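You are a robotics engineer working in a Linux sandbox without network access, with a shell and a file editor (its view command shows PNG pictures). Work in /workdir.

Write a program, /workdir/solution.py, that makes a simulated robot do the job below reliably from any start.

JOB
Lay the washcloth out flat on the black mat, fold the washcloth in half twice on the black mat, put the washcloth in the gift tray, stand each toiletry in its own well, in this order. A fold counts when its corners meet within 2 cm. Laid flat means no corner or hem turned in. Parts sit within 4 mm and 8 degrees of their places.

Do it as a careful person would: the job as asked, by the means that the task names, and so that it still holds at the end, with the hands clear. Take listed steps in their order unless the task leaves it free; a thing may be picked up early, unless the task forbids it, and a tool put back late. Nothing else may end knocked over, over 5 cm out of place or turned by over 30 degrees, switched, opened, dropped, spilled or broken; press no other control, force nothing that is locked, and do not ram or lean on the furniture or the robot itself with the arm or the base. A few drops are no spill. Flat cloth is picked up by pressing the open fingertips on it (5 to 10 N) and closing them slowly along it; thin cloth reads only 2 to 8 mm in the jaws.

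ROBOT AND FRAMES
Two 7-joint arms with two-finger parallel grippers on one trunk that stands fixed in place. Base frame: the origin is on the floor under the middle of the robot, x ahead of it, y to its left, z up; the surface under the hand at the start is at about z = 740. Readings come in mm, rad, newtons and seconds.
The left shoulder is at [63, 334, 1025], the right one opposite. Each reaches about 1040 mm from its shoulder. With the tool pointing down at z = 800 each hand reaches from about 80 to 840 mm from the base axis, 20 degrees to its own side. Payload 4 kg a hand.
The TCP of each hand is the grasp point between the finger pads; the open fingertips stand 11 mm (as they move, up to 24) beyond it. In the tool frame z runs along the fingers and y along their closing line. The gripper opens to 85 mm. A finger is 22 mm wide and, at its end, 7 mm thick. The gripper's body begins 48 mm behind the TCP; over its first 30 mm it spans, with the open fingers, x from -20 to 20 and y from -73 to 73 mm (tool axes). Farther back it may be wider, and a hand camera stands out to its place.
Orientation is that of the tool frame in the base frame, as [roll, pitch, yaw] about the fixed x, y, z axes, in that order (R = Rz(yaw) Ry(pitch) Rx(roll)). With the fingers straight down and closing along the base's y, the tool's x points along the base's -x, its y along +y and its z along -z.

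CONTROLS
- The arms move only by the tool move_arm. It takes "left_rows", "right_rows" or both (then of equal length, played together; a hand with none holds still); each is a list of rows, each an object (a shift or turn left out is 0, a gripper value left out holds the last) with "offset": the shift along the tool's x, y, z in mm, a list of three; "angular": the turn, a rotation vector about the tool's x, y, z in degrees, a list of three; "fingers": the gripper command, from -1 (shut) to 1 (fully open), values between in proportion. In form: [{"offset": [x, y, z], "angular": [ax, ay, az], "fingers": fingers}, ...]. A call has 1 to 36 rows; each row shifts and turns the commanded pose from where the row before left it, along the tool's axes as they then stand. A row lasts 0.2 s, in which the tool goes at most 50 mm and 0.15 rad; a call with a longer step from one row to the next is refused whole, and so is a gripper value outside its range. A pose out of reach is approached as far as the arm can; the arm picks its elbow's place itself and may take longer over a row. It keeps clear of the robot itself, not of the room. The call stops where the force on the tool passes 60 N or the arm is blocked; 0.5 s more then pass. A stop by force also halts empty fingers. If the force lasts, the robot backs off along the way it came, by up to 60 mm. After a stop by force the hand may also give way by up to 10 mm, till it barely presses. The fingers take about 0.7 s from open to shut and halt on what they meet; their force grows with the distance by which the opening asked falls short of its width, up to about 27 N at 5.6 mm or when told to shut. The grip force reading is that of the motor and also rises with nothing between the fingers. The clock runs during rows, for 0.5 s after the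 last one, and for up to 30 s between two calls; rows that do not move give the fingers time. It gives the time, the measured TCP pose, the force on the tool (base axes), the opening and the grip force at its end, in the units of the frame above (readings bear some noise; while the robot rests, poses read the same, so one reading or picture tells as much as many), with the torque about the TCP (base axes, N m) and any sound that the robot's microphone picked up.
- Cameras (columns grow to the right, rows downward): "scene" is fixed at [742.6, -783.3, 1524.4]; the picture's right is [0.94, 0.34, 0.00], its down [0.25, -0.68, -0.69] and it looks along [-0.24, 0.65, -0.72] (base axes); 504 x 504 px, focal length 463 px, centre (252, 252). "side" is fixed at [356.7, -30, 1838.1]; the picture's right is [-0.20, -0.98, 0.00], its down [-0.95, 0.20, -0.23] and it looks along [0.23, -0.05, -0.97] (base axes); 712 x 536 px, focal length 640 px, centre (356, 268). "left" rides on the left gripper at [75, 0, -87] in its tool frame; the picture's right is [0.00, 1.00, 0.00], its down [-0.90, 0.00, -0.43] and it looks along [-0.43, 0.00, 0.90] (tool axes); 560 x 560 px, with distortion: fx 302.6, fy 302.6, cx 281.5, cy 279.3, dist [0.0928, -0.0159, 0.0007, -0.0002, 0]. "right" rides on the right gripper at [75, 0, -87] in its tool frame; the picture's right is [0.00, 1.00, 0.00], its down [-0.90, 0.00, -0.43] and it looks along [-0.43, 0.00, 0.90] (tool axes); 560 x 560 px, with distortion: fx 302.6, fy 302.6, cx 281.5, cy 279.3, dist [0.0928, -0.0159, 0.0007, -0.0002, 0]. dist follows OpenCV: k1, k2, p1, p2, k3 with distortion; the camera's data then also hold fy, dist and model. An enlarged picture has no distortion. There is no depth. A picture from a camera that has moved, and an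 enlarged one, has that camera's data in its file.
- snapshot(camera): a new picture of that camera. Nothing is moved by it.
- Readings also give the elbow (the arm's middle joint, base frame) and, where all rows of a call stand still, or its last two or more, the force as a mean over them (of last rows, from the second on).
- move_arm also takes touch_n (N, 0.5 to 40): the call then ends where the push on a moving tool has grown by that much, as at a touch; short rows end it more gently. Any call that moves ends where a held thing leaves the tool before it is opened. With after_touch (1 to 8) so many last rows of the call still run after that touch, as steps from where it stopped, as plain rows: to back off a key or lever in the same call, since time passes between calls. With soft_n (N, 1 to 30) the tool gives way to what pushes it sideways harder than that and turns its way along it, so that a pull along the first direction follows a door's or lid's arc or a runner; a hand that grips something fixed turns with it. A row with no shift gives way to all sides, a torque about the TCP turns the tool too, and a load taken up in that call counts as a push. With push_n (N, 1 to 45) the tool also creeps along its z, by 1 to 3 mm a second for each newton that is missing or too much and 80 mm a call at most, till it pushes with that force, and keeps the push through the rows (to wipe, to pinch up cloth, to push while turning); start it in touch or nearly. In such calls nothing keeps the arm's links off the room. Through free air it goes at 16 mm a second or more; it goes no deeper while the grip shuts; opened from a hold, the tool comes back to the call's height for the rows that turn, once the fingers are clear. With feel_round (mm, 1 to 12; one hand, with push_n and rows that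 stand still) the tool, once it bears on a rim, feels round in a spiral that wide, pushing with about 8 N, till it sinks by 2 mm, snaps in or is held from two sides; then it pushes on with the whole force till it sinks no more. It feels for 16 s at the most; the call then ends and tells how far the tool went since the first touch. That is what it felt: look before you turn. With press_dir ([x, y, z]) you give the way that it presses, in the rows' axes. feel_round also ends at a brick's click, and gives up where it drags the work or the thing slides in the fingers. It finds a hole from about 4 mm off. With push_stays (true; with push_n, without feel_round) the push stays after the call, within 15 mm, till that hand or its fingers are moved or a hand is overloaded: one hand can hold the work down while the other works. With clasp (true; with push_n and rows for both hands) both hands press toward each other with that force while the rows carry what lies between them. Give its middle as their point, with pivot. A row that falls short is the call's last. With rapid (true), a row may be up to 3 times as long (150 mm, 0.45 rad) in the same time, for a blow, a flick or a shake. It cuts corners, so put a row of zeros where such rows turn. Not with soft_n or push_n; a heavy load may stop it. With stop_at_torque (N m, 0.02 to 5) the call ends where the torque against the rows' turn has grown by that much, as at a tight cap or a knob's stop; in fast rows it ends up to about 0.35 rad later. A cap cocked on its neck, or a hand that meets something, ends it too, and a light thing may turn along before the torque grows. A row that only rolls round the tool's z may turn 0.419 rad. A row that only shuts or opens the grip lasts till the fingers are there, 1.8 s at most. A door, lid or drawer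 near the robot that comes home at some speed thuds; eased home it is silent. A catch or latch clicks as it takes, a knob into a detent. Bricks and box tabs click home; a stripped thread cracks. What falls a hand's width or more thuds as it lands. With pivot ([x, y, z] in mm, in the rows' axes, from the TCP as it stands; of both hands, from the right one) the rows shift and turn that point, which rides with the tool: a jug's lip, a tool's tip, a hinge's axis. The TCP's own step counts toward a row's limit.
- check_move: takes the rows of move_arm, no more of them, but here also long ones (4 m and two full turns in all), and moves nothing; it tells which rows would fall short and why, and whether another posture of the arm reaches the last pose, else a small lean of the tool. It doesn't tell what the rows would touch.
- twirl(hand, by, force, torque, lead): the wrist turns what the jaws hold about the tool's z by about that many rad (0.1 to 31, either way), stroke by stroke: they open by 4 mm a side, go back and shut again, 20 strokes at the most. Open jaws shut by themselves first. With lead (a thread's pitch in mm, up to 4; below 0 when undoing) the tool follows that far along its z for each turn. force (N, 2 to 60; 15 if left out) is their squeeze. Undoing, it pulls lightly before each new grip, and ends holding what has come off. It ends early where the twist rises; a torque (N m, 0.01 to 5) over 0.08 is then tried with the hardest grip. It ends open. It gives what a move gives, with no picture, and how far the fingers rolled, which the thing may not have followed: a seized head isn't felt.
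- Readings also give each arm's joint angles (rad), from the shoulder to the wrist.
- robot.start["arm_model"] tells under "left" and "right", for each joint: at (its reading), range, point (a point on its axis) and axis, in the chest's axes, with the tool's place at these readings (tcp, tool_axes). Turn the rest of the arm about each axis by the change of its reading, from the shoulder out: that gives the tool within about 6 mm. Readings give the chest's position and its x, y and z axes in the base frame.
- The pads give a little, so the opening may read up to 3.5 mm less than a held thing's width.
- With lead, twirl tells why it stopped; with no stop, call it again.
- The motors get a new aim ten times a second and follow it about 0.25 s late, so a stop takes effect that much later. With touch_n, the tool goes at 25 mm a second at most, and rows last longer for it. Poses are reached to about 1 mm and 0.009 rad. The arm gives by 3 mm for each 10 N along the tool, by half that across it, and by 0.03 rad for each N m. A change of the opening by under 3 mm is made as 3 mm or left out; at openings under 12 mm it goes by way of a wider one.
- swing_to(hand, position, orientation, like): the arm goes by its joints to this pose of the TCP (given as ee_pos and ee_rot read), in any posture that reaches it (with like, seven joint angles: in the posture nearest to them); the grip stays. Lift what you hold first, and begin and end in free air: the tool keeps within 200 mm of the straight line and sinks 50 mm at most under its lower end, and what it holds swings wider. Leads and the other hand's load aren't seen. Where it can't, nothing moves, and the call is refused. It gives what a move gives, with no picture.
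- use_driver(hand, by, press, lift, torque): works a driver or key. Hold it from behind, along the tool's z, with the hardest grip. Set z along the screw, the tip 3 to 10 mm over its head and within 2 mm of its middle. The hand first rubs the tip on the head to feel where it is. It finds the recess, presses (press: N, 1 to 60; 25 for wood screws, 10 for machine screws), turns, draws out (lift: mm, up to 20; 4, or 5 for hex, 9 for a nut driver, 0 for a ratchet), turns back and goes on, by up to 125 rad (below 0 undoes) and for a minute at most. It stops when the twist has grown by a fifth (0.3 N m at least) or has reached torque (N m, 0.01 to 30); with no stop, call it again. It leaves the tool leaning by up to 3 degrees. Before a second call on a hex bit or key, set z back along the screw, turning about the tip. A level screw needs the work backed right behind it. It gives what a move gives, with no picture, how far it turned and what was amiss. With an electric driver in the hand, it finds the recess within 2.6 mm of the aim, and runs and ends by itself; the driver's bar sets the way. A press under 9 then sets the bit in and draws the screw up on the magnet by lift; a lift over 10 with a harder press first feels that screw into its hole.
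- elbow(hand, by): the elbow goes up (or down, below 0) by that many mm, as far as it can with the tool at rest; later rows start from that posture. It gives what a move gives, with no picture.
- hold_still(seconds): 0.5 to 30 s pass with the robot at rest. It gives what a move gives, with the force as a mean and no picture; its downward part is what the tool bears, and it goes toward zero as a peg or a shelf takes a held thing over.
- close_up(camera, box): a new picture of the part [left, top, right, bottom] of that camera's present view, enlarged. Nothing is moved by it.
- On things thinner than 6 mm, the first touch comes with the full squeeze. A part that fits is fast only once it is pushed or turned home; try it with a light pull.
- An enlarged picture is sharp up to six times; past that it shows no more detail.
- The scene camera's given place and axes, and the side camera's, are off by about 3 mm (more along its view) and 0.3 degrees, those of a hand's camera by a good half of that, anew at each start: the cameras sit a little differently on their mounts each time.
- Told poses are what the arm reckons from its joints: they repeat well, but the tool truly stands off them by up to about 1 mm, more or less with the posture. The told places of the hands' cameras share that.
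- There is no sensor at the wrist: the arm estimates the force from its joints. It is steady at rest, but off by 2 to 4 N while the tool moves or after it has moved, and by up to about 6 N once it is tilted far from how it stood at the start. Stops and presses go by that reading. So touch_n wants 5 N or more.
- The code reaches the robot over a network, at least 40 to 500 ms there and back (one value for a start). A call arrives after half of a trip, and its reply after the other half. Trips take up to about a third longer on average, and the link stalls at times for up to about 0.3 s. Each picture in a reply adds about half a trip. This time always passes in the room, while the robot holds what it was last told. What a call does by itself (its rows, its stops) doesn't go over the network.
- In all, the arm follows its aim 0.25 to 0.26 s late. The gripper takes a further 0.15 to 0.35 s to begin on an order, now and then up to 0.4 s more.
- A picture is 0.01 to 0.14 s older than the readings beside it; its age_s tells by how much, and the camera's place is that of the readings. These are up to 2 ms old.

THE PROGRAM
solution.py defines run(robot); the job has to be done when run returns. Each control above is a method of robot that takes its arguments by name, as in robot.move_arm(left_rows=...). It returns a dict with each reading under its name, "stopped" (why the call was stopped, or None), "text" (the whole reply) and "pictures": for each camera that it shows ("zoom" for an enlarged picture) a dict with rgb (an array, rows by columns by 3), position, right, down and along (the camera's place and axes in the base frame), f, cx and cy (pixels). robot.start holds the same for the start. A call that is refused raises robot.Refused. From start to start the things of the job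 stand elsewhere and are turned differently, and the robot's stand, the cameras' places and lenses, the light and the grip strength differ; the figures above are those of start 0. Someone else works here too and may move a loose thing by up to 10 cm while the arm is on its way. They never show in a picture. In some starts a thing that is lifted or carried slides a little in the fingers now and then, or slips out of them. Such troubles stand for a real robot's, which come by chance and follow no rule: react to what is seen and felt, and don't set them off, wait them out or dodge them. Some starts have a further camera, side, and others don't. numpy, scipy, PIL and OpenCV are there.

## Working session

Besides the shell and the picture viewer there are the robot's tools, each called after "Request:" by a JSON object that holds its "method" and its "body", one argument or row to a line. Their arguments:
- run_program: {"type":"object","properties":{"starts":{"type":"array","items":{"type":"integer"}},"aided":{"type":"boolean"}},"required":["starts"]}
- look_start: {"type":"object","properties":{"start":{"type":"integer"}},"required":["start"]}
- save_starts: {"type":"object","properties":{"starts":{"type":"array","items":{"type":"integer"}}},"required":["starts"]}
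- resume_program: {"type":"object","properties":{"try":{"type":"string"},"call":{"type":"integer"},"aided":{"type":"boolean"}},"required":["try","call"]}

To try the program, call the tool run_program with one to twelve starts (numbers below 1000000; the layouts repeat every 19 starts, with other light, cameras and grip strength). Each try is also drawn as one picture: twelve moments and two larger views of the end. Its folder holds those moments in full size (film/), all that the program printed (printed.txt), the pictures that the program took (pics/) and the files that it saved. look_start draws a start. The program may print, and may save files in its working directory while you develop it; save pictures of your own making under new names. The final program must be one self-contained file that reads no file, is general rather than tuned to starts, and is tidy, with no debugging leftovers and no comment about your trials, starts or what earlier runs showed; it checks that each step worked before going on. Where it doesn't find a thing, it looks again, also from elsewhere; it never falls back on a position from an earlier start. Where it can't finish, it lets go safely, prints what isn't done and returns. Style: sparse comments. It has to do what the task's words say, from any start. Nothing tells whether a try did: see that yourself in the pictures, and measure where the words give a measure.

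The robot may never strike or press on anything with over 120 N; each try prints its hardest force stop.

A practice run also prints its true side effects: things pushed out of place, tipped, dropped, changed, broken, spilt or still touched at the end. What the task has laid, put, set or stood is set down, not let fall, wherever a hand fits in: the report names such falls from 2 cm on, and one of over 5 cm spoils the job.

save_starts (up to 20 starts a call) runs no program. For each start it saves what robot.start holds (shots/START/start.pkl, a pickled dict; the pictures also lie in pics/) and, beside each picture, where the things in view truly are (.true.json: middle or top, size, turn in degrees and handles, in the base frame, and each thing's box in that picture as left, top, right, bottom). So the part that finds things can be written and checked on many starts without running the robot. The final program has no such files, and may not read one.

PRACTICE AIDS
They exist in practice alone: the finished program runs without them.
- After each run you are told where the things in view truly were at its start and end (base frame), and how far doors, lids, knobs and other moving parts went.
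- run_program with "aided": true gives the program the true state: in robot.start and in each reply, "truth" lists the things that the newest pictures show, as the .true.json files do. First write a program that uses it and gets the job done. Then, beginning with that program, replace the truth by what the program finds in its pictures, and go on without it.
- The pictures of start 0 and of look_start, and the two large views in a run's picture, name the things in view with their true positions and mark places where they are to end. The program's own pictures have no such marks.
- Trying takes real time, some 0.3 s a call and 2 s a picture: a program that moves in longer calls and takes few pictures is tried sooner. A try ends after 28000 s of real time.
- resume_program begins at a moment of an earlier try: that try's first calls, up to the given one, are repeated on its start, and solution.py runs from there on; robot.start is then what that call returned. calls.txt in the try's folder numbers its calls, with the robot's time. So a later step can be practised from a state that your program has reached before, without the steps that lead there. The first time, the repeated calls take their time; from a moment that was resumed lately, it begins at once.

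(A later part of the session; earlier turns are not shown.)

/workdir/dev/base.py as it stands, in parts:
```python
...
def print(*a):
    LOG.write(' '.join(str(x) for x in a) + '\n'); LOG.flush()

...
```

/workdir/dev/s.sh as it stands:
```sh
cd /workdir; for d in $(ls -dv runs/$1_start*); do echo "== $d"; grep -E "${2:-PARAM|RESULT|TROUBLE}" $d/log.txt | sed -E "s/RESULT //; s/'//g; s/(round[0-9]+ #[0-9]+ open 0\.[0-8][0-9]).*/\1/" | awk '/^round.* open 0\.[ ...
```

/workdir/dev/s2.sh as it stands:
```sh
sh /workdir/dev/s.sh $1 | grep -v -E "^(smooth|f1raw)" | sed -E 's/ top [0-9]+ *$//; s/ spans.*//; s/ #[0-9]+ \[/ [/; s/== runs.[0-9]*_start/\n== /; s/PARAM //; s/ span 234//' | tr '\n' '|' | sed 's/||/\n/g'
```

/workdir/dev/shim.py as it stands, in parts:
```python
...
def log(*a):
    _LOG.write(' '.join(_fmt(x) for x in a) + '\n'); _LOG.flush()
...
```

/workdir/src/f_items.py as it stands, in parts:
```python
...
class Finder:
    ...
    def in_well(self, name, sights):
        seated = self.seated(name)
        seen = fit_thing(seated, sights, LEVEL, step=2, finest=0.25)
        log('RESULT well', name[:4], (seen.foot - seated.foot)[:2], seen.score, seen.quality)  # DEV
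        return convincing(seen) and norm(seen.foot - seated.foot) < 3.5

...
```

Request:
{"method": "run_program", "body": {
  "starts": [20,21,22,23,24,25,26,27,28,29,11,18],
  "aided": true
}}

```text
start 20: the program ran to its end; ended at 1040 s after 665 calls; force stops 0; side effects: none; picture: runs/026_start20/film.png
truly, at the start (base frame, mm): washcloth middle [576.0, 190.0, 766.0], its own corners [[586.0, 262.0, 747.0], [526.0, 189.0, 745.0], [583.0, 50.0, 745.0], [648.0, 262.0, 746.0]], 31% lying open; black mat top [601.0, 180.0, 742.0], turned -90.0 degrees; gift tray top [536.0, -140.0, 746.0], turned -90.0 degrees; toner bottle middle [617.0, -302.0, 785.0], turned 92.0 degrees; cream jar middle [513.0, -308.0, 760.0], turned -114.0 degrees; soap carton middle [725.0, -293.0, 765.0], turned 96.0 degrees; serum bottle middle [579.0, -400.0, 778.0], turned -59.0 degrees; balm stick middle [407.0, -239.0, 771.0], turned -130.0 degrees; gift tray middle [576.0, -140.0, 758.0], turned -90.0 degrees; pink colour pan middle [466.0, -470.0, 744.0], turned -96.0 degrees; purple colour pan middle [546.0, -470.0, 744.0], turned -103.0 degrees; brown colour pan middle [466.0, -535.0, 744.0], turned -93.0 degrees; blue colour pan middle [526.0, -535.0, 744.0], turned -103.0 degrees; cream colour pan middle [586.0, -535.0, 744.0], turned -81.0 degrees; gold grid middle [696.0, -455.0, 744.0], turned -87.0 degrees; leaflet middle [947.0, 67.0, 873.0], turned -87.0 degrees
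truly, at the end (base frame, mm): washcloth middle [537.0, -145.0, 759.0], its own corners [[468.0, -86.0, 749.0], [467.0, -90.0, 771.0], [467.0, -75.0, 760.0], [465.0, -85.0, 754.0]], 26% lying open; black mat top [601.0, 180.0, 742.0], turned -90.0 degrees; gift tray top [536.0, -140.0, 746.0], turned -90.0 degrees; toner bottle middle [668.0, -61.0, 803.0], turned 92.0 degrees; cream jar middle [669.0, -110.0, 778.0], turned -116.0 degrees; soap carton middle [668.0, -155.0, 783.0], turned 90.0 degrees; serum bottle middle [669.0, -192.0, 796.0], turned -60.0 degrees; balm stick middle [668.0, -226.0, 789.0], turned 145.0 degrees; gift tray middle [576.0, -140.0, 758.0], turned -90.0 degrees; leaflet middle [947.0, 67.0, 873.0], turned -87.0 degrees; gold grid middle [696.0, -455.0, 744.0], turned -87.0 degrees
truly, parts that move: palette lid turns from 0 (shut) to 112 (open) degrees: 112 at the start, 112 to 112 on the way, 112 at the end
Not done: standing the toiletries in their wells (not in their wells: balm stick).

start 21: the program ran to its end; ended at 1032 s after 590 calls; force stops 0; side effects: none; picture: runs/026_start21/film.png
truly, at the start (base frame, mm): washcloth middle [500.0, 269.0, 763.0], its own corners [[520.0, 338.0, 749.0], [444.0, 276.0, 745.0], [480.0, 129.0, 745.0], [575.0, 331.0, 746.0]], 33% lying open; black mat top [451.0, 230.0, 742.0], turned -90.0 degrees; gift tray top [386.0, -90.0, 746.0], turned -90.0 degrees; toner bottle middle [297.0, -328.0, 785.0], turned -130.0 degrees; cream jar middle [354.0, -260.0, 760.0], turned 64.0 degrees; soap carton middle [692.0, -146.0, 765.0], turned -69.0 degrees; serum bottle middle [442.0, -349.0, 778.0], turned 68.0 degrees; balm stick middle [410.0, -301.0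, 771.0], turned 113.0 degrees; gift tray middle [426.0, -90.0, 758.0], turned -90.0 degrees; gold grid middle [546.0, -405.0, 744.0], turned -87.0 degrees; purple colour pan middle [396.0, -420.0, 744.0], turned -103.0 degrees; pink colour pan middle [316.0, -420.0, 744.0], turned -96.0 degrees; cream colour pan middle [436.0, -485.0, 744.0], turned -81.0 degrees; blue colour pan middle [376.0, -485.0, 744.0], turned -103.0 degrees; brown colour pan middle [316.0, -485.0, 744.0], turned -93.0 degrees; palette lid middle [581.0, -620.0, 839.0], turned to 112.0 degrees (shut 0.0, open 112.0)
truly, at the end (base frame, mm): washcloth middle [385.0, -91.0, 759.0], its own corners [[320.0, -14.0, 755.0], [321.0, -30.0, 754.0], [321.0, -34.0, 749.0], [319.0, -24.0, 765.0]], 26% lying open; black mat top [451.0, 230.0, 742.0], turned -90.0 degrees; gift tray top [386.0, -90.0, 746.0], turned -90.0 degrees; toner bottle middle [517.0, -10.0, 803.0], turned 140.0 degrees; cream jar middle [518.0, -58.0, 778.0], turned 49.0 degrees; soap carton middle [518.0, -103.0, 783.0], turned 90.0 degrees; serum bottle middle [517.0, -141.0, 796.0], turned 68.0 degrees; balm stick middle [517.0, -175.0, 789.0], turned 113.0 degrees; gift tray middle [426.0, -90.0, 758.0], turned -90.0 degrees; leaflet middle [802.0, 196.0, 873.0], turned -93.0 degrees; gold grid middle [546.0, -405.0, 744.0], turned -87.0 degrees
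truly, parts that move: palette lid turns from 0 (shut) to 112 (open) degrees: 112 at the start, 112 to 112 on the way, 112 at the end
Not done: standing the toiletries in their wells (not in their wells: balm stick).

start 22: the program ran to its end; ended at 803 s after 374 calls; force stops 0; side effects: none; picture: runs/026_start22/film.png
truly, at the start (base frame, mm): washcloth middle [501.0, 239.0, 765.0], its own corners [[497.0, 315.0, 748.0], [459.0, 228.0, 746.0], [568.0, 123.0, 745.0], [553.0, 322.0, 746.0]], 28% lying open; black mat top [451.0, 230.0, 742.0], turned -90.0 degrees; gift tray top [386.0, -90.0, 746.0], turned -90.0 degrees; toner bottle middle [650.0, -179.0, 785.0], turned -135.0 degrees; cream jar middle [343.0, -292.0, 760.0], turned -41.0 degrees; soap carton middle [671.0, -268.0, 765.0], turned -175.0 degrees; serum bottle middle [533.0, -269.0, 778.0], turned -79.0 degrees; balm stick middle [411.0, -309.0, 771.0], turned 94.0 degrees; gift tray middle [426.0, -90.0, 758.0], turned -90.0 degrees; gold grid middle [546.0, -405.0, 744.0], turned -87.0 degrees; purple colour pan middle [396.0, -420.0, 744.0], turned -103.0 degrees; leaflet middle [775.0, 94.0, 873.0], turned -98.0 degrees; pink colour pan middle [316.0, -420.0, 744.0], turned -96.0 degrees; cream colour pan middle [436.0, -485.0, 744.0], turned -81.0 degrees; blue colour pan middle [376.0, -485.0, 744.0], turned -103.0 degrees; brown colour pan middle [316.0, -485.0, 744.0], turned -93.0 degrees
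truly, at the end (base frame, mm): washcloth middle [379.0, -68.0, 759.0], its own corners [[306.0, -1.0, 763.0], [306.0, -15.0, 768.0], [314.0, -13.0, 749.0], [306.0, -7.0, 757.0]], 26% lying open; black mat top [451.0, 230.0, 742.0], turned -90.0 degrees; gift tray top [376.0, -74.0, 746.0], turned -88.0 degrees; toner bottle middle [505.0, 10.0, 803.0], turned -27.0 degrees; cream jar middle [507.0, -38.0, 778.0], turned -91.0 degrees; soap carton middle [508.0, -83.0, 783.0], turned 92.0 degrees; serum bottle middle [510.0, -120.0, 796.0], turned -77.0 degrees; balm stick middle [511.0, -154.0, 789.0], turned 96.0 degrees; gold grid middle [546.0, -405.0, 744.0], turned -87.0 degrees; palette lid middle [581.0, -620.0, 839.0], turned to 112.0 degrees (shut 0.0, open 112.0); purple colour pan middle [396.0, -420.0, 744.0], turned -103.0 degrees; cream colour pan middle [436.0, -485.0, 744.0], turned -81.0 degrees; blue colour pan middle [376.0, -485.0, 744.0], turned -103.0 degrees; pink colour pan middle [316.0, -420.0, 744.0], turned -96.0 degrees; brown colour pan middle [316.0, -485.0, 744.0], turned -93.0 degrees; palette case middle [473.0, -620.0, 754.0], turned -90.0 degrees
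truly, parts that move: palette lid turns from 0 (shut) to 112 (open) degrees: 112 at the start, 112 to 112 on the way, 112 at the end
Not done: standing the toiletries in their wells (not in their wells: balm stick).

start 23: the program ran to its end; ended at 403 s after 257 calls; force stops 0; side effects: none; picture: runs/026_start23/film.png
truly, at the start (base frame, mm): washcloth middle [543.0, 120.0, 767.0], its own corners [[548.0, 188.0, 748.0], [500.0, 108.0, 745.0], [576.0, -11.0, 745.0], [590.0, 196.0, 746.0]], 29% lying open; black mat top [601.0, 130.0, 742.0], turned -90.0 degrees; gift tray top [536.0, -190.0, 746.0], turned -90.0 degrees; toner bottle middle [692.0, -367.0, 785.0], turned 46.0 degrees; cream jar middle [582.0, -338.0, 760.0], turned 86.0 degrees; soap carton middle [812.0, -321.0, 765.0], turned 13.0 degrees; serum bottle middle [587.0, -419.0, 778.0], turned 28.0 degrees; balm stick middle [502.0, -416.0, 771.0], turned 26.0 degrees; pink colour pan middle [466.0, -520.0, 744.0], turned -96.0 degrees; purple colour pan middle [546.0, -520.0, 744.0], turned -103.0 degrees; gift tray middle [576.0, -190.0, 758.0], turned -90.0 degrees; brown colour pan middle [466.0, -585.0, 744.0], turned -93.0 degrees; blue colour pan middle [526.0, -585.0, 744.0], turned -103.0 degrees; leaflet middle [918.0, -20.0, 873.0], turned -92.0 degrees; cream colour pan middle [586.0, -585.0, 744.0], turned -81.0 degrees
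truly, at the end (base frame, mm): washcloth middle [534.0, -195.0, 759.0], its own corners [[465.0, -140.0, 752.0], [451.0, -128.0, 752.0], [455.0, -143.0, 760.0], [477.0, -145.0, 749.0]], 29% lying open; black mat top [601.0, 130.0, 742.0], turned -90.0 degrees; gift tray top [536.0, -190.0, 746.0], turned -90.0 degrees; toner bottle middle [667.0, -109.0, 803.0], turned 46.0 degrees; cream jar middle [668.0, -159.0, 778.0], turned 83.0 degrees; soap carton middle [667.0, -203.0, 783.0], turned -89.0 degrees; serum bottle middle [668.0, -241.0, 796.0], turned 28.0 degrees; balm stick middle [668.0, -274.0, 789.0], turned 26.0 degrees; gold grid middle [696.0, -505.0, 744.0], turned -87.0 degrees; purple colour pan middle [546.0, -520.0, 744.0], turned -103.0 degrees; cream colour pan middle [586.0, -585.0, 744.0], turned -81.0 degrees; palette lid middle [731.0, -720.0, 839.0], turned to 112.0 degrees (shut 0.0, open 112.0); blue colour pan middle [526.0, -585.0, 744.0], turned -103.0 degrees; pink colour pan middle [466.0, -520.0, 744.0], turned -96.0 degrees; brown colour pan middle [466.0, -585.0, 744.0], turned -93.0 degrees; palette case middle [623.0, -720.0, 754.0], turned -90.0 degrees
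truly, parts that move: palette lid turns from 0 (shut) to 112 (open) degrees: 112 at the start, 112 to 112 on the way, 112 at the end
Not done: standing the toiletries in their wells (not in their wells: balm stick).

start 24: the program ran to its end; ended at 353 s after 249 calls; force stops 0; side effects: none; picture: runs/026_start24/film.png
truly, at the start (base frame, mm): washcloth middle [518.0, 142.0, 765.0], its own corners [[485.0, 211.0, 746.0], [474.0, 114.0, 745.0], [591.0, 26.0, 745.0], [545.0, 230.0, 745.0]], 31% lying open; black mat top [501.0, 130.0, 742.0], turned -90.0 degrees; gift tray top [436.0, -190.0, 746.0], turned -90.0 degrees; toner bottle middle [685.0, -280.0, 785.0], turned -20.0 degrees; cream jar middle [513.0, -350.0, 760.0], turned -135.0 degrees; soap carton middle [614.0, -343.0, 765.0], turned -57.0 degrees; serum bottle middle [420.0, -334.0, 778.0], turned 65.0 degrees; balm stick middle [558.0, -408.0, 771.0], turned 38.0 degrees; gift tray middle [476.0, -190.0, 758.0], turned -90.0 degrees; purple colour pan middle [446.0, -520.0, 744.0], turned -103.0 degrees; gold grid middle [596.0, -505.0, 744.0], turned -87.0 degrees; pink colour pan middle [366.0, -520.0, 744.0], turned -96.0 degrees; cream colour pan middle [486.0, -585.0, 744.0], turned -81.0 degrees; blue colour pan middle [426.0, -585.0, 744.0], turned -103.0 degrees; brown colour pan middle [366.0, -585.0, 744.0], turned -93.0 degrees; palette lid middle [631.0, -720.0, 839.0], turned to 112.0 degrees (shut 0.0, open 112.0)
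truly, at the end (base frame, mm): washcloth middle [438.0, -194.0, 759.0], its own corners [[364.0, -141.0, 753.0], [365.0, -124.0, 758.0], [365.0, -135.0, 766.0], [374.0, -140.0, 749.0]], 26% lying open; black mat top [501.0, 130.0, 742.0], turned -90.0 degrees; gift tray top [436.0, -190.0, 746.0], turned -90.0 degrees; toner bottle middle [569.0, -110.0, 803.0], turned 25.0 degrees; cream jar middle [568.0, -159.0, 778.0], turned -165.0 degrees; soap carton middle [568.0, -204.0, 783.0], turned -90.0 degrees; serum bottle middle [568.0, -242.0, 796.0], turned 65.0 degrees; balm stick middle [568.0, -275.0, 789.0], turned 38.0 degrees; gold grid middle [596.0, -505.0, 744.0], turned -87.0 degrees; palette lid middle [631.0, -720.0, 839.0], turned to 112.0 degrees (shut 0.0, open 112.0); purple colour pan middle [446.0, -520.0, 744.0], turned -103.0 degrees; cream colour pan middle [486.0, -585.0, 744.0], turned -81.0 degrees; blue colour pan middle [426.0, -585.0, 744.0], turned -103.0 degrees; pink colour pan middle [366.0, -520.0, 744.0], turned -96.0 degrees; brown colour pan middle [366.0, -585.0, 744.0], turned -93.0 degrees; palette case middle [523.0, -720.0, 754.0], turned -90.0 degrees
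truly, parts that move: palette lid turns from 0 (shut) to 112 (open) degrees: 112 at the start, 112 to 112 on the way, 112 at the end
Not done: standing the toiletries in their wells (not in their wells: balm stick).

start 25: the program ran to its end; ended at 813 s after 444 calls; force stops 0; side effects: none; picture: runs/026_start25/film.png
truly, at the start (base frame, mm): washcloth middle [517.0, 175.0, 765.0], its own corners [[487.0, 243.0, 748.0], [474.0, 145.0, 745.0], [593.0, 60.0, 745.0], [543.0, 271.0, 745.0]], 31% lying open; black mat top [551.0, 180.0, 742.0], turned -90.0 degrees; gift tray top [486.0, -140.0, 746.0], turned -90.0 degrees; toner bottle middle [581.0, -292.0, 785.0], turned -157.0 degrees; cream jar middle [390.0, -376.0, 760.0], turned -79.0 degrees; soap carton middle [516.0, -365.0, 765.0], turned 160.0 degrees; serum bottle middle [731.0, -243.0, 778.0], turned 65.0 degrees; balm stick middle [736.0, -365.0, 771.0], turned 5.0 degrees; gift tray middle [526.0, -140.0, 758.0], turned -90.0 degrees; leaflet middle [900.0, 45.0, 873.0], turned -86.0 degrees; pink colour pan middle [416.0, -470.0, 744.0], turned -96.0 degrees; purple colour pan middle [496.0, -470.0, 744.0], turned -103.0 degrees
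truly, at the end (base frame, mm): washcloth middle [486.0, -139.0, 759.0], its own corners [[409.0, -82.0, 753.0], [418.0, -74.0, 762.0], [408.0, -91.0, 764.0], [420.0, -79.0, 749.0]], 27% lying open; black mat top [551.0, 180.0, 742.0], turned -90.0 degrees; gift tray top [486.0, -140.0, 746.0], turned -90.0 degrees; toner bottle middle [618.0, -61.0, 803.0], turned -157.0 degrees; cream jar middle [619.0, -109.0, 778.0], turned -79.0 degrees; soap carton middle [619.0, -154.0, 783.0], turned 90.0 degrees; serum bottle middle [618.0, -191.0, 796.0], turned 110.0 degrees; balm stick middle [618.0, -225.0, 789.0], turned 65.0 degrees; gold grid middle [646.0, -455.0, 744.0], turned -87.0 degrees; palette lid middle [681.0, -670.0, 839.0], turned to 112.0 degrees (shut 0.0, open 112.0); purple colour pan middle [496.0, -470.0, 744.0], turned -103.0 degrees; cream colour pan middle [536.0, -535.0, 744.0], turned -81.0 degrees; blue colour pan middle [476.0, -535.0, 744.0], turned -103.0 degrees; pink colour pan middle [416.0, -470.0, 744.0], turned -96.0 degrees; brown colour pan middle [416.0, -535.0, 744.0], turned -93.0 degrees; palette case middle [573.0, -670.0, 754.0], turned -90.0 degrees
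truly, parts that move: palette lid turns from 0 (shut) to 112 (open) degrees: 112 at the start, 112 to 112 on the way, 112 at the end
Not done: standing the toiletries in their wells (not in their wells: balm stick).

start 26: the program ran to its end; ended at 857 s after 551 calls; force stops 0; side effects: none; picture: runs/026_start26/film.png
truly, at the start (base frame, mm): washcloth middle [492.0, 203.0, 764.0], its own corners [[474.0, 267.0, 748.0], [444.0, 173.0, 745.0], [570.0, 78.0, 745.0], [498.0, 285.0, 745.0]], 32% lying open; black mat top [451.0, 230.0, 742.0], turned -90.0 degrees; gift tray top [386.0, -90.0, 746.0], turned -90.0 degrees; toner bottle middle [282.0, -262.0, 785.0], turned 91.0 degrees; cream jar middle [346.0, -250.0, 760.0], turned -7.0 degrees; soap carton middle [670.0, -317.0, 765.0], turned 141.0 degrees; serum bottle middle [448.0, -238.0, 778.0], turned 36.0 degrees; balm stick middle [493.0, -302.0, 771.0], turned -54.0 degrees; gift tray middle [426.0, -90.0, 758.0], turned -90.0 degrees; gold grid middle [546.0, -405.0, 744.0], turned -87.0 degrees; purple colour pan middle [396.0, -420.0, 744.0], turned -103.0 degrees; leaflet middle [794.0, 164.0, 873.0], turned -86.0 degrees; pink colour pan middle [316.0, -420.0, 744.0], turned -96.0 degrees; cream colour pan middle [436.0, -485.0, 744.0], turned -81.0 degrees; blue colour pan middle [376.0, -485.0, 744.0], turned -103.0 degrees; brown colour pan middle [316.0, -485.0, 744.0], turned -93.0 degrees
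truly, at the end (base frame, mm): washcloth middle [387.0, -91.0, 760.0], its own corners [[317.0, -30.0, 754.0], [320.0, -16.0, 760.0], [321.0, -27.0, 766.0], [323.0, -36.0, 749.0]], 27% lying open; black mat top [451.0, 230.0, 742.0], turned -90.0 degrees; gift tray top [386.0, -90.0, 746.0], turned -90.0 degrees; toner bottle middle [518.0, -11.0, 803.0], turned -13.0 degrees; cream jar middle [517.0, -60.0, 778.0], turned -8.0 degrees; soap carton middle [518.0, -105.0, 783.0], turned -90.0 degrees; serum bottle middle [517.0, -142.0, 796.0], turned 36.0 degrees; balm stick middle [518.0, -176.0, 789.0], turned -54.0 degrees; gift tray middle [426.0, -90.0, 758.0], turned -90.0 degrees; leaflet middle [794.0, 164.0, 873.0], turned -86.0 degrees; gold grid middle [546.0, -405.0, 744.0], turned -87.0 degrees
truly, parts that move: palette lid turns from 0 (shut) to 112 (open) degrees: 112 at the start, 112 to 112 on the way, 112 at the end
Not done: standing the toiletries in their wells (not in their wells: balm stick).

start 27: the program ran to its end; ended at 626 s after 369 calls; force stops 0; side effects: none; picture: runs/026_start27/film.png
truly, at the start (base frame, mm): washcloth middle [484.0, 289.0, 764.0], its own corners [[480.0, 367.0, 747.0], [429.0, 282.0, 745.0], [505.0, 152.0, 745.0], [536.0, 363.0, 747.0]], 32% lying open; black mat top [451.0, 230.0, 742.0], turned -90.0 degrees; gift tray top [386.0, -90.0, 746.0], turned -90.0 degrees; toner bottle middle [467.0, -268.0, 785.0], turned 56.0 degrees; cream jar middle [404.0, -242.0, 760.0], turned -92.0 degrees; soap carton middle [532.0, -282.0, 765.0], turned -87.0 degrees; serum bottle middle [326.0, -232.0, 778.0], turned 111.0 degrees; balm stick middle [258.0, -150.0, 771.0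], turned -139.0 degrees; gift tray middle [426.0, -90.0, 758.0], turned -90.0 degrees; gold grid middle [546.0, -405.0, 744.0], turned -87.0 degrees; purple colour pan middle [396.0, -420.0, 744.0], turned -103.0 degrees; pink colour pan middle [316.0, -420.0, 744.0], turned -96.0 degrees; cream colour pan middle [436.0, -485.0, 744.0], turned -81.0 degrees; blue colour pan middle [376.0, -485.0, 744.0], turned -103.0 degrees; brown colour pan middle [316.0, -485.0, 744.0], turned -93.0 degrees; leaflet middle [781.0, -19.0, 873.0], turned -81.0 degrees
truly, at the end (base frame, mm): washcloth middle [384.0, -71.0, 759.0], its own corners [[313.0, -13.0, 755.0], [308.0, -9.0, 759.0], [306.0, -25.0, 765.0], [316.0, -15.0, 749.0]], 27% lying open; black mat top [451.0, 230.0, 742.0], turned -90.0 degrees; gift tray top [383.0, -73.0, 746.0], turned -88.0 degrees; toner bottle middle [512.0, 11.0, 803.0], turned 13.0 degrees; cream jar middle [513.0, -37.0, 778.0], turned -121.0 degrees; soap carton middle [515.0, -83.0, 783.0], turned -87.0 degrees; serum bottle middle [518.0, -120.0, 796.0], turned 113.0 degrees; balm stick middle [518.0, -153.0, 789.0], turned -62.0 degrees; gold grid middle [546.0, -405.0, 744.0], turned -87.0 degrees; palette lid middle [581.0, -620.0, 839.0], turned to 112.0 degrees (shut 0.0, open 112.0); purple colour pan middle [396.0, -420.0, 744.0], turned -103.0 degrees; cream colour pan middle [436.0, -485.0, 744.0], turned -81.0 degrees; blue colour pan middle [376.0, -485.0, 744.0], turned -103.0 degrees; pink colour pan middle [316.0, -420.0, 744.0], turned -96.0 degrees; brown colour pan middle [316.0, -485.0, 744.0], turned -93.0 degrees; palette case middle [473.0, -620.0, 754.0], turned -90.0 degrees
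truly, parts that move: palette lid turns from 0 (shut) to 112 (open) degrees: 112 at the start, 112 to 112 on the way, 112 at the end
Not done: standing the toiletries in their wells (not in their wells: balm stick).

start 28: the program ran to its end; ended at 388 s after 245 calls; force stops 0; side effects: none; picture: runs/026_start28/film.png
truly, at the start (base frame, mm): washcloth middle [415.0, 148.0, 765.0], its own corners [[424.0, 221.0, 747.0], [366.0, 146.0, 745.0], [422.0, 9.0, 745.0], [471.0, 216.0, 746.0]], 30% lying open; black mat top [401.0, 130.0, 742.0], turned -90.0 degrees; gift tray top [336.0, -190.0, 746.0], turned -90.0 degrees; toner bottle middle [516.0, -361.0, 785.0], turned 14.0 degrees; cream jar middle [597.0, -346.0, 760.0], turned 91.0 degrees; soap carton middle [428.0, -331.0, 765.0], turned 112.0 degrees; serum bottle middle [291.0, -330.0, 778.0], turned 180.0 degrees; balm stick middle [205.0, -227.0, 771.0], turned -97.0 degrees; gold grid middle [496.0, -505.0, 744.0], turned -87.0 degrees; gift tray middle [376.0, -190.0, 758.0], turned -90.0 degrees; leaflet middle [739.0, -102.0, 873.0], turned -88.0 degrees; purple colour pan middle [346.0, -520.0, 744.0], turned -103.0 degrees; cream colour pan middle [386.0, -585.0, 744.0], turned -81.0 degrees; blue colour pan middle [326.0, -585.0, 744.0], turned -103.0 degrees; pink colour pan middle [266.0, -520.0, 744.0], turned -96.0 degrees
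truly, at the end (base frame, mm): washcloth middle [342.0, -193.0, 759.0], its own corners [[266.0, -141.0, 752.0], [267.0, -128.0, 759.0], [264.0, -146.0, 762.0], [279.0, -139.0, 749.0]], 27% lying open; black mat top [401.0, 130.0, 742.0], turned -90.0 degrees; gift tray top [336.0, -190.0, 746.0], turned -90.0 degrees; toner bottle middle [468.0, -110.0, 803.0], turned 14.0 degrees; cream jar middle [468.0, -159.0, 778.0], turned 150.0 degrees; soap carton middle [468.0, -204.0, 783.0], turned 90.0 degrees; serum bottle middle [468.0, -241.0, 796.0], turned 180.0 degrees; balm stick middle [467.0, -276.0, 789.0], turned 156.0 degrees; gold grid middle [496.0, -505.0, 744.0], turned -87.0 degrees; palette lid middle [531.0, -720.0, 839.0], turned to 112.0 degrees (shut 0.0, open 112.0); cream colour pan middle [386.0, -585.0, 744.0], turned -81.0 degrees; purple colour pan middle [346.0, -520.0, 744.0], turned -103.0 degrees; blue colour pan middle [326.0, -585.0, 744.0], turned -103.0 degrees; pink colour pan middle [266.0, -520.0, 744.0], turned -96.0 degrees; palette case middle [423.0, -720.0, 754.0], turned -90.0 degrees; brown colour pan middle [266.0, -585.0, 744.0], turned -93.0 degrees
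truly, parts that move: palette lid turns from 0 (shut) to 112 (open) degrees: 112 at the start, 112 to 112 on the way, 112 at the end
Not done: standing the toiletries in their wells (not in their wells: balm stick).

start 29: the program ran to its end; ended at 366 s after 234 calls; force stops 0; side effects: none; picture: runs/026_start29/film.png
truly, at the start (base frame, mm): washcloth middle [476.0, 184.0, 764.0], its own corners [[496.0, 254.0, 747.0], [422.0, 189.0, 745.0], [458.0, 44.0, 745.0], [544.0, 244.0, 745.0]], 32% lying open; black mat top [451.0, 180.0, 742.0], turned -90.0 degrees; gift tray top [386.0, -140.0, 746.0], turned -90.0 degrees; toner bottle middle [620.0, -207.0, 785.0], turned -123.0 degrees; cream jar middle [518.0, -318.0, 760.0], turned -49.0 degrees; soap carton middle [367.0, -320.0, 765.0], turned -112.0 degrees; serum bottle middle [439.0, -338.0, 778.0], turned 18.0 degrees; balm stick middle [411.0, -405.0, 771.0], turned 147.0 degrees; leaflet middle [769.0, 59.0, 873.0], turned -102.0 degrees; gift tray middle [426.0, -140.0, 758.0], turned -90.0 degrees; gold grid middle [546.0, -455.0, 744.0], turned -87.0 degrees; purple colour pan middle [396.0, -470.0, 744.0], turned -103.0 degrees; pink colour pan middle [316.0, -470.0, 744.0], turned -96.0 degrees; cream colour pan middle [436.0, -535.0, 744.0], turned -81.0 degrees; blue colour pan middle [376.0, -535.0, 744.0], turned -103.0 degrees; brown colour pan middle [316.0, -535.0, 744.0], turned -93.0 degrees
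truly, at the end (base frame, mm): washcloth middle [388.0, -139.0, 759.0], its own corners [[320.0, -73.0, 754.0], [323.0, -66.0, 761.0], [323.0, -80.0, 766.0], [324.0, -79.0, 749.0]], 25% lying open; black mat top [451.0, 180.0, 742.0], turned -90.0 degrees; gift tray top [385.0, -140.0, 746.0], turned -90.0 degrees; toner bottle middle [517.0, -60.0, 803.0], turned -78.0 degrees; cream jar middle [517.0, -108.0, 778.0], turned -20.0 degrees; soap carton middle [517.0, -154.0, 783.0], turned -90.0 degrees; serum bottle middle [517.0, -191.0, 796.0], turned 18.0 degrees; balm stick middle [517.0, -225.0, 789.0], turned 147.0 degrees; gold grid middle [546.0, -455.0, 744.0], turned -87.0 degrees; palette lid middle [581.0, -670.0, 839.0], turned to 112.0 degrees (shut 0.0, open 112.0); cream colour pan middle [436.0, -535.0, 744.0], turned -81.0 degrees; purple colour pan middle [396.0, -470.0, 744.0], turned -103.0 degrees; blue colour pan middle [376.0, -535.0, 744.0], turned -103.0 degrees; pink colour pan middle [316.0, -470.0, 744.0], turned -96.0 degrees; palette case middle [473.0, -670.0, 754.0], turned -90.0 degrees; brown colour pan middle [316.0, -535.0, 744.0], turned -93.0 degrees
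truly, parts that move: palette lid turns from 0 (shut) to 112 (open) degrees: 112 at the start, 112 to 112 on the way, 112 at the end
Not done: standing the toiletries in their wells (not in their wells: balm stick).

start 11: the program ran to its end; ended at 930 s after 517 calls; force stops 0; side effects: none; picture: runs/026_start11/film.png
truly, at the start (base frame, mm): washcloth middle [546.0, 161.0, 765.0], its own corners [[563.0, 232.0, 748.0], [495.0, 165.0, 745.0], [532.0, 24.0, 745.0], [614.0, 220.0, 746.0]], 31% lying open; black mat top [551.0, 180.0, 742.0], turned -90.0 degrees; gift tray top [486.0, -140.0, 746.0], turned -90.0 degrees; toner bottle middle [668.0, -350.0, 785.0], turned -41.0 degrees; cream jar middle [537.0, -410.0, 760.0], turned 15.0 degrees; soap carton middle [795.0, -312.0, 765.0], turned -154.0 degrees; serum bottle middle [507.0, -302.0, 778.0], turned -76.0 degrees; balm stick middle [579.0, -328.0, 771.0], turned -25.0 degrees; gift tray middle [526.0, -140.0, 758.0], turned -90.0 degrees; purple colour pan middle [496.0, -470.0, 744.0], turned -103.0 degrees; pink colour pan middle [416.0, -470.0, 744.0], turned -96.0 degrees; blue colour pan middle [476.0, -535.0, 744.0], turned -103.0 degrees; gold grid middle [646.0, -455.0, 744.0], turned -87.0 degrees; brown colour pan middle [416.0, -535.0, 744.0], turned -93.0 degrees; cream colour pan middle [536.0, -535.0, 744.0], turned -81.0 degrees
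truly, at the end (base frame, mm): washcloth middle [486.0, -138.0, 759.0], its own corners [[409.0, -77.0, 754.0], [419.0, -70.0, 762.0], [417.0, -84.0, 766.0], [416.0, -80.0, 749.0]], 27% lying open; black mat top [551.0, 180.0, 742.0], turned -90.0 degrees; gift tray top [486.0, -140.0, 746.0], turned -90.0 degrees; toner bottle middle [617.0, -60.0, 803.0], turned -41.0 degrees; cream jar middle [618.0, -109.0, 778.0], turned 16.0 degrees; soap carton middle [618.0, -153.0, 783.0], turned -90.0 degrees; serum bottle middle [618.0, -191.0, 796.0], turned -91.0 degrees; balm stick middle [618.0, -225.0, 789.0], turned -25.0 degrees; gold grid middle [646.0, -455.0, 744.0], turned -87.0 degrees; palette lid middle [681.0, -670.0, 839.0], turned to 112.0 degrees (shut 0.0, open 112.0); purple colour pan middle [496.0, -470.0, 744.0], turned -103.0 degrees; cream colour pan middle [536.0, -535.0, 744.0], turned -81.0 degrees; blue colour pan middle [476.0, -535.0, 744.0], turned -103.0 degrees; pink colour pan middle [416.0, -470.0, 744.0], turned -96.0 degrees; brown colour pan middle [416.0, -535.0, 744.0], turned -93.0 degrees; palette case middle [573.0, -670.0, 754.0], turned -90.0 degrees
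truly, parts that move: palette lid turns from 0 (shut) to 112 (open) degrees: 112 at the start, 112 to 112 on the way, 112 at the end
Not done: standing the toiletries in their wells (not in their wells: balm stick).

start 18: the program ran to its end; ended at 1015 s after 594 calls; force stops 0; side effects: none; picture: runs/026_start18/film.png
truly, at the start (base frame, mm): washcloth middle [534.0, 263.0, 765.0], its own corners [[516.0, 331.0, 749.0], [484.0, 236.0, 745.0], [597.0, 136.0, 745.0], [567.0, 349.0, 747.0]], 32% lying open; black mat top [551.0, 230.0, 742.0], turned -90.0 degrees; gift tray top [486.0, -90.0, 746.0], turned -90.0 degrees; toner bottle middle [786.0, -234.0, 785.0], turned -65.0 degrees; cream jar middle [815.0, -311.0, 760.0], turned -129.0 degrees; soap carton middle [636.0, -281.0, 765.0], turned 126.0 degrees; serum bottle middle [537.0, -354.0, 778.0], turned 2.0 degrees; balm stick middle [394.0, -300.0, 771.0], turned -176.0 degrees; gift tray middle [526.0, -90.0, 758.0], turned -90.0 degrees; purple colour pan middle [496.0, -420.0, 744.0], turned -103.0 degrees; pink colour pan middle [416.0, -420.0, 744.0], turned -96.0 degrees; gold grid middle [646.0, -405.0, 744.0], turned -87.0 degrees; blue colour pan middle [476.0, -485.0, 744.0], turned -103.0 degrees; cream colour pan middle [536.0, -485.0, 744.0], turned -81.0 degrees; brown colour pan middle [416.0, -485.0, 744.0], turned -93.0 degrees
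truly, at the end (base frame, mm): washcloth middle [484.0, -86.0, 759.0], its own corners [[413.0, -33.0, 766.0], [411.0, -20.0, 762.0], [412.0, -22.0, 756.0], [418.0, -27.0, 750.0]], 27% lying open; black mat top [551.0, 230.0, 742.0], turned -90.0 degrees; gift tray top [486.0, -90.0, 746.0], turned -90.0 degrees; toner bottle middle [618.0, -10.0, 803.0], turned -20.0 degrees; cream jar middle [618.0, -60.0, 778.0], turned -68.0 degrees; soap carton middle [618.0, -104.0, 783.0], turned 90.0 degrees; serum bottle middle [618.0, -142.0, 796.0], turned 2.0 degrees; balm stick middle [618.0, -174.0, 789.0], turned -176.0 degrees; gift tray middle [526.0, -90.0, 758.0], turned -90.0 degrees; leaflet middle [886.0, 173.0, 873.0], turned -82.0 degrees; gold grid middle [646.0, -405.0, 744.0], turned -87.0 degrees
truly, parts that move: palette lid turns from 0 (shut) to 112 (open) degrees: 112 at the start, 112 to 112 on the way, 112 at the end
Not done: standing the toiletries in their wells (not in their wells: balm stick).
```

```bash
cd /workdir; grep -h -E "RESULT well" runs/026_start2[0-4]/log.txt | sed 's/RESULT well //' | sort | awk '{printf "%s; ", $0}' | cut -c1-2500; echo; grep -h "RESULT well" runs/026*/log.txt | awk '{n=$3; q=$NF; s=$(NF-1); if(!(n in m)||q<m[n])m[n]=q; if(q>M[n])M[n]=q} END{for(n in m)print n,m[n],M[n]}'; sh dev/s.sh 026 "RESULT (f1 |f2|stroke)|TROUBLE" | sed -E 's/ top [0-9]+ *$//; s/== runs.[0-9]*_start/\n== /; s/TROUBLE the //' | tr '\n' '|' | sed 's/||/\n/g'
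```

```text
balm [-0.2, 1.0] 0.51 0.25; balm [-0.3, 0.3] 0.00 0.00; balm [-0.3, 0.3] 0.49 0.19; balm [-0.4, 0.3] 0.49 0.21; balm [-0.4, 0.9] 0.55 0.42; balm [-0.5, 0.1] 0.49 0.27; balm [-0.6, 0.2] 0.48 0.26; balm [-0.7, 0.4] 0.49 0.28; balm [-0.8, 0.1] 0.49 0.28; balm [-0.8, 0.2] 0.47 0.26; balm [-0.8, 0.3] 0.47 0.25; balm [-0.9, 0.0] 0.49 0.27; balm [-0.9, 0.2] 0.49 0.28; balm [-0.9, 0.3] 0.47 0.26; balm [-0.9, 0.3] 0.48 0.27; balm [-0.9, 0.3] 0.48 0.27; balm [-0.9, 0.3] 0.48 0.27; balm [0.1, -0.2] 0.48 0.23; balm [0.4, -1.0] 0.45 0.24; balm [0.4, 0.9] 0.47 0.09; balm [0.5, -0.8] 0.45 0.23; balm [0.6, -0.8] 0.47 0.24; balm [0.7, -0.7] 0.45 0.24; balm [0.7, -0.8] 0.44 0.21; balm [0.7, -0.9] 0.44 0.22; balm [0.8, -0.5] 0.45 0.24; balm [0.8, -0.9] 0.46 0.24; balm [0.8, 0.6] 0.46 0.26; balm [0.9, -0.7] 0.46 0.22; balm [0.9, -0.9] 0.49 0.26; balm [1.0, -0.7] 0.42 0.19; balm [1.0, 1.3] 0.50 0.22; balm [1.2, 0.1] 0.53 0.27; balm [5.3, 10.7] 0.00 0.00; crea [-0.4, -0.1] 0.13 0.00; crea [-0.5, -0.2] 0.13 -0.02; crea [0.2, 0.5] 0.56 0.95; crea [0.3, 0.5] 0.50 0.90; crea [0.3, 0.5] 0.51 0.91; crea [0.4, 0.2] 0.50 0.90; crea [0.4, 0.6] 0.50 0.90; crea [0.5, 0.3] 0.51 0.90; crea [0.5, 0.3] 0.51 0.91; crea [0.5, 0.4] 0.50 0.89; crea [0.5, 0.4] 0.51 0.90; crea [0.6, -0.0] 0.53 0.95; crea [0.6, -0.6] 0.53 0.92; crea [0.6, -1.1] 0.53 0.95; crea [0.6, 0.3] 0.51 0.91; crea [0.6, 0.4] 0.49 0.89; crea [0.6, 0.5] 0.48 0.89; crea [0.7, 0.5] 0.50 0.90; crea [0.8, -0.2] 0.47 0.85; crea [0.8, -0.8] 0.53 0.91; crea [0.9, -0.2] 0.51 0.90; crea [1.0, 0.0] 0.53 0.91; crea [1.1, 0.1] 0.54 0.92; crea [1.2, -0.0] 0.54 0.92; crea [1.2, -0.0] 0.54 0.95; crea [1.2, -0.1] 0.54 0.92; crea [1.2, -0.2] 0.54 0.92; crea [1.2, 0.1] 0.54 0.91; crea [1.2, 0.1] 0.55 0.93; crea [1.2, 0.2] 0.55 0.93; crea [1.3, 0.1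] 0.54 0.92; crea [1.3, 0.3] 0.53 0.91; crea [1.4, -0.2] 0.55 0.92; crea [1.7, -0.2] 0.55 0.93; seru [-0.2, -0.8] 0.52 0.69; seru [-0.3, -1.5] 0.56 0.69; seru [-0.3, 0.0] 0.54 0.71; seru [-0.3, 1.2] 0.47 0.64; seru [-0.3, 2.2] 0.48 0.62; seru [-0.5, -0.2] 0.55 0.72; seru [-0.5, -0.2] 0.56 0.72; seru [-0.5, -0.2] 0.57 0.72; seru [-0.5, -0.9] 0.52 0.67; seru [-0.6, -0.0] 0.56 0.72; seru [-0.6, -0.1] 0.55 0.70; seru [-0.6, -0.1] 0.56 0.71; seru [-0.6, -0.1] 0.56 0.71; seru [-0.6, -0.2] 0.56 0.71; seru [-0.6, 0.0] 0.55 0.71; seru [-0.7, -0.3] 0.56 0.72; seru [-0.8, -0.2] 0.55 0.70; seru [0.1, 1.4] 0.48 0.66; seru [0.3, 1.3] 0.47 0.64; seru [0.7, -1.1] 0.55 0.67; seru [1.4, -0.9] 0.52 0.63; seru [1.4, -0.9] 0

tone 0.44 0.63
balm 0.00 0.50
seru 0.00 0.74
crea -0.02 0.95
soap 0.00 0.96
|== 11|f1 #73 [[1,4,22],[3,12,10]] max 12|f2 left seen 17 jut -1 #88 [[-4,3,8],[11,13,14],[7,-1,18]] max 17|stroke [-10.2, -0.7]|f2 left seen 15 jut -2 #96 [[-4,3,6],[8,12,14],[3,-2,18]] max 15|stroke [-6.4, 0.6]|f2 left seen 14 jut -1 #104 [[-4,3,6],[7,12,14],[1,-2,17]] max 15|f2 right seen 16 jut -7 #125 [[-7,4,5],[4,10,13],[1,-4,17]] max 14|balm stick does not stand in its well|balm stick is no longer where it was seen|balm stick is no longer where it was seen|balm stick is no longer where it was seen|balm stick is no longer where it was seen|balm stick is no longer where it was seen|balm stick is no longer where it was seen|balm stick is no longer where it was seen|balm stick is no longer where it was seen|balm stick is no longer where it was seen
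== 18|f1 #107 [[-1,6,7],[-5,11,11]] max 12|f2 left seen 15 jut 0 #123 [[-2,4,6],[1,12,11],[6,0,17]] max 13|stroke [-8.1, -1.6]|f2 left seen 14 jut -2 #131 [[-2,4,6],[-2,11,12],[-1,-3,17]] max 14|f2 right seen 13 jut -2 #152 [[-7,5,6],[-7,9,12],[-6,-6,16]] max 14|balm stick does not stand in its well|balm stick is no longer where it was seen|balm stick is no longer where it was seen|balm stick is no longer where it was seen|balm stick is no longer where it was seen|balm stick is no longer where it was seen|balm stick is no longer where it was seen|balm stick is no longer where it was seen|balm stick is no longer where it was seen|balm stick is no longer where it was seen|balm stick is no longer where it was seen|balm stick is no longer where it was seen
== 20|f1 #73 [[-1,6,10],[-4,9,8]] max 10|f2 left seen 24 jut -6 #88 [[-4,1,5],[5,16,13],[8,-4,18]] max 20|stroke [-11.8, 4.7]|f2 left seen 20 jut -2 #96 [[-8,3,5],[0,18,15],[-1,-2,20]] max 20|cloth is no longer where it was seen|f1 #198 [[-1,4,11],[-4,14,17]] max 14|f2 left seen 17 jut -11 #213 [[-1,4,5],[2,6,11],[0,-11,21]] max 17|stroke [-1.7, 10.7]|f2 left seen 16 jut -2 #221 [[-1,6,5],[4,15,10],[2,-2,23]] max 17|f2 right seen 13 jut -5 #242 [[-3,1,5],[-1,11,10],[-1,-4,22]] max 14|balm stick slipped out of the fingers|balm stick does not stand in its well|balm stick is no longer where it was seen|balm stick is no longer where it was seen|balm stick is no longer where it was seen|balm stick is no longer where it was seen|balm stick is no longer where it was seen|balm stick is no longer where it was seen|balm stick is no longer where it was seen|balm stick is no longer where it was seen|balm stick is no longer where it was seen|balm stick is no longer where it was seen
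== 21|arm could not carry the cloth there|f1 #127 [[2,3,10],[-3,8,5]] max 8|f2 left seen 13 jut 4 #142 [[2,3,5],[4,14,7],[6,6,16]] max 14|stroke [-6.2, -5.1]|f2 left seen 10 jut 0 #150 [[-1,1,6],[0,12,8],[-1,2,17]] max 12|f2 right seen 15 jut 5 #171 [[0,4,5],[-1,19,6],[-2,10,16]] max 19|balm stick is no longer where it was seen|balm stick is no longer where it was seen|balm stick is no longer where it was seen|balm stick is no longer where it was seen|balm stick is no longer where it was seen|balm stick is no longer where it was seen|balm stick is no longer where it was seen|balm stick is no longer where it was seen|balm stick is no longer where it was seen|balm stick is no longer where it was seen|balm stick is no longer where it was seen
== 22|fingers missed the cloth|f1 #157 [[3,0,20],[-5,6,3]] max 7|f2 left seen 16 jut 0 #173 [[-5,3,12],[0,9,15],[4,-4,20]] max 13|stroke [-9.0, -1.3]|f2 left seen 14 jut -3 #181 [[-7,3,10],[-5,7,16],[-6,-7,20]] max 14|f2 right seen 13 jut -1 #202 [[-8,7,8],[-8,13,15],[-8,-1,19]] max 14|cream jar slipped out of the fingers|balm stick does not stand in its well
== 23|f1 #86 [[1,7,12],[-9,9,8]] max 12|f2 left seen 22 jut 6 #101 [[-1,6,5],[-10,14,10],[4,3,18]] max 18|stroke [-13.1, -9.2]|f2 left seen 16 jut -1 #109 [[-9,2,4],[-18,10,8],[-11,-4,16]] max 20|stroke [-8.8, -0.7]|f2 left seen 15 jut -2 #117 [[-8,2,4],[-20,10,7],[-20,-6,13]] max 22|f2 right seen 16 jut 2 #138 [[-10,6,3],[-24,20,2],[-22,5,11]] max 31|balm stick does not stand in its well
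== 24|f1 #85 [[2,3,19],[-2,10,10]] max 10|f2 left seen 17 jut 3 #100 [[-2,3,6],[8,19,12],[7,6,20]] max 20|stroke [-7.3, -5.4]|f2 left seen 14 jut -6 #108 [[-7,-1,6],[1,13,12],[-2,0,19]] max 16|f2 right seen 11 jut 0 #130 [[-10,0,4],[-8,17,9],[-9,6,17]] max 18|balm stick does not stand in its well
== 25|f1 #68 [[-6,4,11],[2,13,9]] max 13|f2 left seen 15 jut -1 #83 [[-7,4,5],[6,15,13],[2,1,17]] max 16|stroke [-7.7, -0.0]|f2 left seen 14 jut -3 #91 [[-7,4,5],[5,13,13],[-6,0,15]] max 18|f2 right seen 15 jut -13 #112 [[-11,-2,4],[-1,5,13],[-13,-11,15]] max 19|balm stick does not stand in its well|balm stick is no longer where it was seen|balm stick is no longer where it was seen|balm stick is no longer where it was seen|balm stick is no longer where it was seen|balm stick is no longer where it was seen|balm stick is no longer where it was seen|balm stick is no longer where it was seen
== 26|f1 #73 [[-5,3,13],[-2,9,8]] max 9|f2 left seen 14 jut 3 #88 [[-5,4,6],[-1,15,13],[1,5,18]] max 15|f2 right seen 14 jut 2 #109 [[-5,7,5],[-2,20,11],[-1,9,17]] max 20|balm stick does not stand in its well|balm stick is no longer where it was seen|balm stick is no longer where it was seen|balm stick is no longer where it was seen|balm stick is no longer where it was seen|balm stick is no longer where it was seen|balm stick is no longer where it was seen|balm stick is no longer where it was seen|balm stick is no longer where it was seen|balm stick is no longer where it was seen|balm stick is no longer where it was seen|balm stick is no longer where it was seen
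== 27|fingers missed the cloth|f1 #205 [[2,7,7],[-3,16,14]] max 16|f2 left seen 15 jut -1 #220 [[1,6,6],[4,12,10],[6,0,21]] max 12|stroke [-7.1, 0.1]|f2 left seen 13 jut 0 #228 [[1,6,5],[-2,11,10],[-2,-1,17]] max 12|f2 right seen 14 jut -9 #250 [[-3,1,6],[-8,6,10],[-11,-8,16]] max 15|balm stick does not stand in its well
== 28|f1 #79 [[-2,1,24],[-2,11,10]] max 10|f2 left seen 16 jut -7 #94 [[-9,3,5],[-1,15,11],[-1,-2,17]] max 17|stroke [-2.2, 6.3]|f2 left seen 16 jut -2 #102 [[-8,6,5],[-1,19,11],[-2,3,17]] max 19|f2 right seen 16 jut -6 #123 [[-13,-1,3],[-11,12,10],[-16,-5,13]] max 18
== 29|f1 #79 [[-1,6,13],[-3,10,9]] max 10|f2 left seen 13 jut 0 #94 [[-2,6,5],[4,16,11],[4,4,17]] max 16|f2 right seen 14 jut -5 #115 [[-5,6,5],[-2,13,12],[-2,-1,17]] max 14|balm stick does not stand in its well|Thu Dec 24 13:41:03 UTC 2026|
```

```bash
cd /workdir/dev; cat > t_tr.py <<'E'
import re,sys,glob,numpy as np
np.set_printoptions(linewidth=200,suppress=True,precision=1)
rows=[]
for r in sys.argv[1:]:
  for d in sorted(glob.glob('/workdir/runs/%s_start*'%r)):
    L=open(d+'/log.txt').read().split('\n')
    ks=[i for i,l in enumerate(L) if l.startswith('RESULT pinched')]
    for k in ks:
        def C(l):
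            m=re.search(r'\| C (\S+) (\S+) (\S+) (\S+) o',l)
            return None if not m else np.array([[int(v) for v in g.split(',')] for g in m.groups()])
        j=max(i for i in range(k) if L[i].startswith('RESULT f2'))
        want=np.array(eval(re.search(r'(\[\[.*\]\])',L[j]).group(1)))
        c0=[C(l) for l in L[:j] if C(l) is not None][-1]
        import itertools
        o=list(min(itertools.permutations(range(4)),key=lambda p:np.abs(c0[list(p)][1:]-c0[p[0]]-want).sum()))
        e=[i for i in range(k,len(L)) if L[i].startswith(('RESULT f2','TROUBLE','RESULT tray'))]
        e=e[0] if e else len(L)
        cur=c0; seq=[]; ws=[]
        for i in range(j,e):
            if C(L[i]) is not None: cur=C(L[i])
            if L[i].startswith('#') and ' move' in L[i]: seq.append((i,cur[o])); 
        a=[s for i,s in seq if i<k][-3:]; b=[s for i,s in seq if i>k]
        w=re.findall(r'R \[.*?\] F\[.*?\] w([\d.]+)',L[k-1])
        st=[c0[o]]+a+[b[0],b[-4] if len(b)>4 else b[0],b[-1]]
        print(d[-11:].replace('_start',' '),'w',w,'y4',*['%3d'%(s[3,1]-s[0,1]) for s in st],'| y3',*['%3d'%(s[2,1]-s[0,1]) for s in (st[0],st[-1])],'| x4',*['%3d'%(s[3,0]-s[0,0]) for s in st])
E
python3 t_tr.py 025 026
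```

```text
/025 1 w ['14.3'] y4  -1  -1  -5  -5   0  -2  -2 | y3  13  12 | x4  -1  -1  -1  -1  -4  -5  -5
025 10 w ['12.2'] y4  -1  -1  -5  -5   8  -3  -3 | y3   8   9 | x4   2   2   2   2  -2  -6  -6
025 11 w ['18.4'] y4  -7  -7 -10 -10  -8 -10 -10 | y3   7   6 | x4   1   1   1   1  -3  -4  -4
025 12 w ['9.7'] y4   3   3   0   0   3   5   5 | y3  14  19 | x4   2   2   2   2  -1  -3  -3
025 13 w ['11.6'] y4  14  14  14  14  14  19  19 | y3  21  26 | x4   2   2   2   2   1  -1  -1
025 14 w ['17.6'] y4  -5  -5  -9  -9  -4 -12 -12 | y3   8   4 | x4   3   3   2   2  -6  -9  -9
025 16 w ['9.5'] y4   0   0   0   0  -1  -2  -2 | y3  14  14 | x4   0   0   0   0  -3  -4  -4
/025 4 w ['18.0'] y4  -5  -5  -8  -6  -4 -13 -13 | y3  10   2 | x4   3   3   3   3   0  -1  -1
/025 5 w ['16.5'] y4   1   1  -3  -3   5  -4  -4 | y3  12  10 | x4   4   4   4   4  -4  -5  -5
/025 6 w ['9.5'] y4  -2  -2  -6  -6 -14 -11 -11 | y3  14   7 | x4   0   0  -1  -1  -3  -1  -1
/025 8 w ['10.3'] y4   9   9   9   9  10  20  20 | y3  15  27 | x4   0   0   0   0  -6  -1  -1
/025 9 w ['11.2'] y4   6   6   6   6  13   5   5 | y3  16  16 | x4   1   1   1   1  -2  -6  -6
026 11 w ['12.0'] y4  -2  -2  -4  -4  -4  -3  -3 | y3  13  10 | x4   1   1   2   2   1   2   2
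026 18 w [] y4  -3  -3  -6  -4  -4  -5  -5 | y3  11   7 | x4  -1  -1   0  -1  -4  -4  -4
026 20 w ['9.2'] y4  -2  -2  -5  -5   2  -3  -3 | y3  15  11 | x4   2   2   3   3  -1   0   0
026 21 w ['11.3'] y4   2   2   2   2   9  10  10 | y3  12  19 | x4  -1  -1  -1  -1  -1  -2  -2
026 22 w ['8.7'] y4  -7  -7  -7  -7   0  -2  -2 | y3   7  12 | x4  -6  -6  -6  -6  -8  -8  -8
026 23 w ['14.0'] y4 -10 -10 -13 -13  12   3   3 | y3   5  17 | x4 -18 -18 -16 -16 -22 -22 -22
026 24 w ['14.8'] y4   0   0  -2  -2  12   5   5 | y3  13  16 | x4  -2  -2  -1  -1  -6  -9  -9
026 25 w ['8.8'] y4  -1  -1  -5  -5  -6 -12 -12 | y3  14   5 | x4  -6  -6  -5  -5  -9 -12 -12
026 26 w ['9.6'] y4   5   5   2   2   8   9   9 | y3  15  20 | x4   0   0   0   0  -3  -1  -1
026 27 w ['11.5'] y4  -1  -1  -4  -4  -7 -10 -10 | y3  11   5 | x4  -2  -2  -2  -2  -6 -10 -10
026 28 w ['10.1'] y4   3   3  -1  -1   3  -7  -7 | y3  19  11 | x4  -3  -3  -2  -2  -8 -15 -15
026 29 w ['9.0'] y4   4   4   0   0   1  -1  -1 | y3  16  13 | x4   4   4   2   2  -1  -2  -2
```

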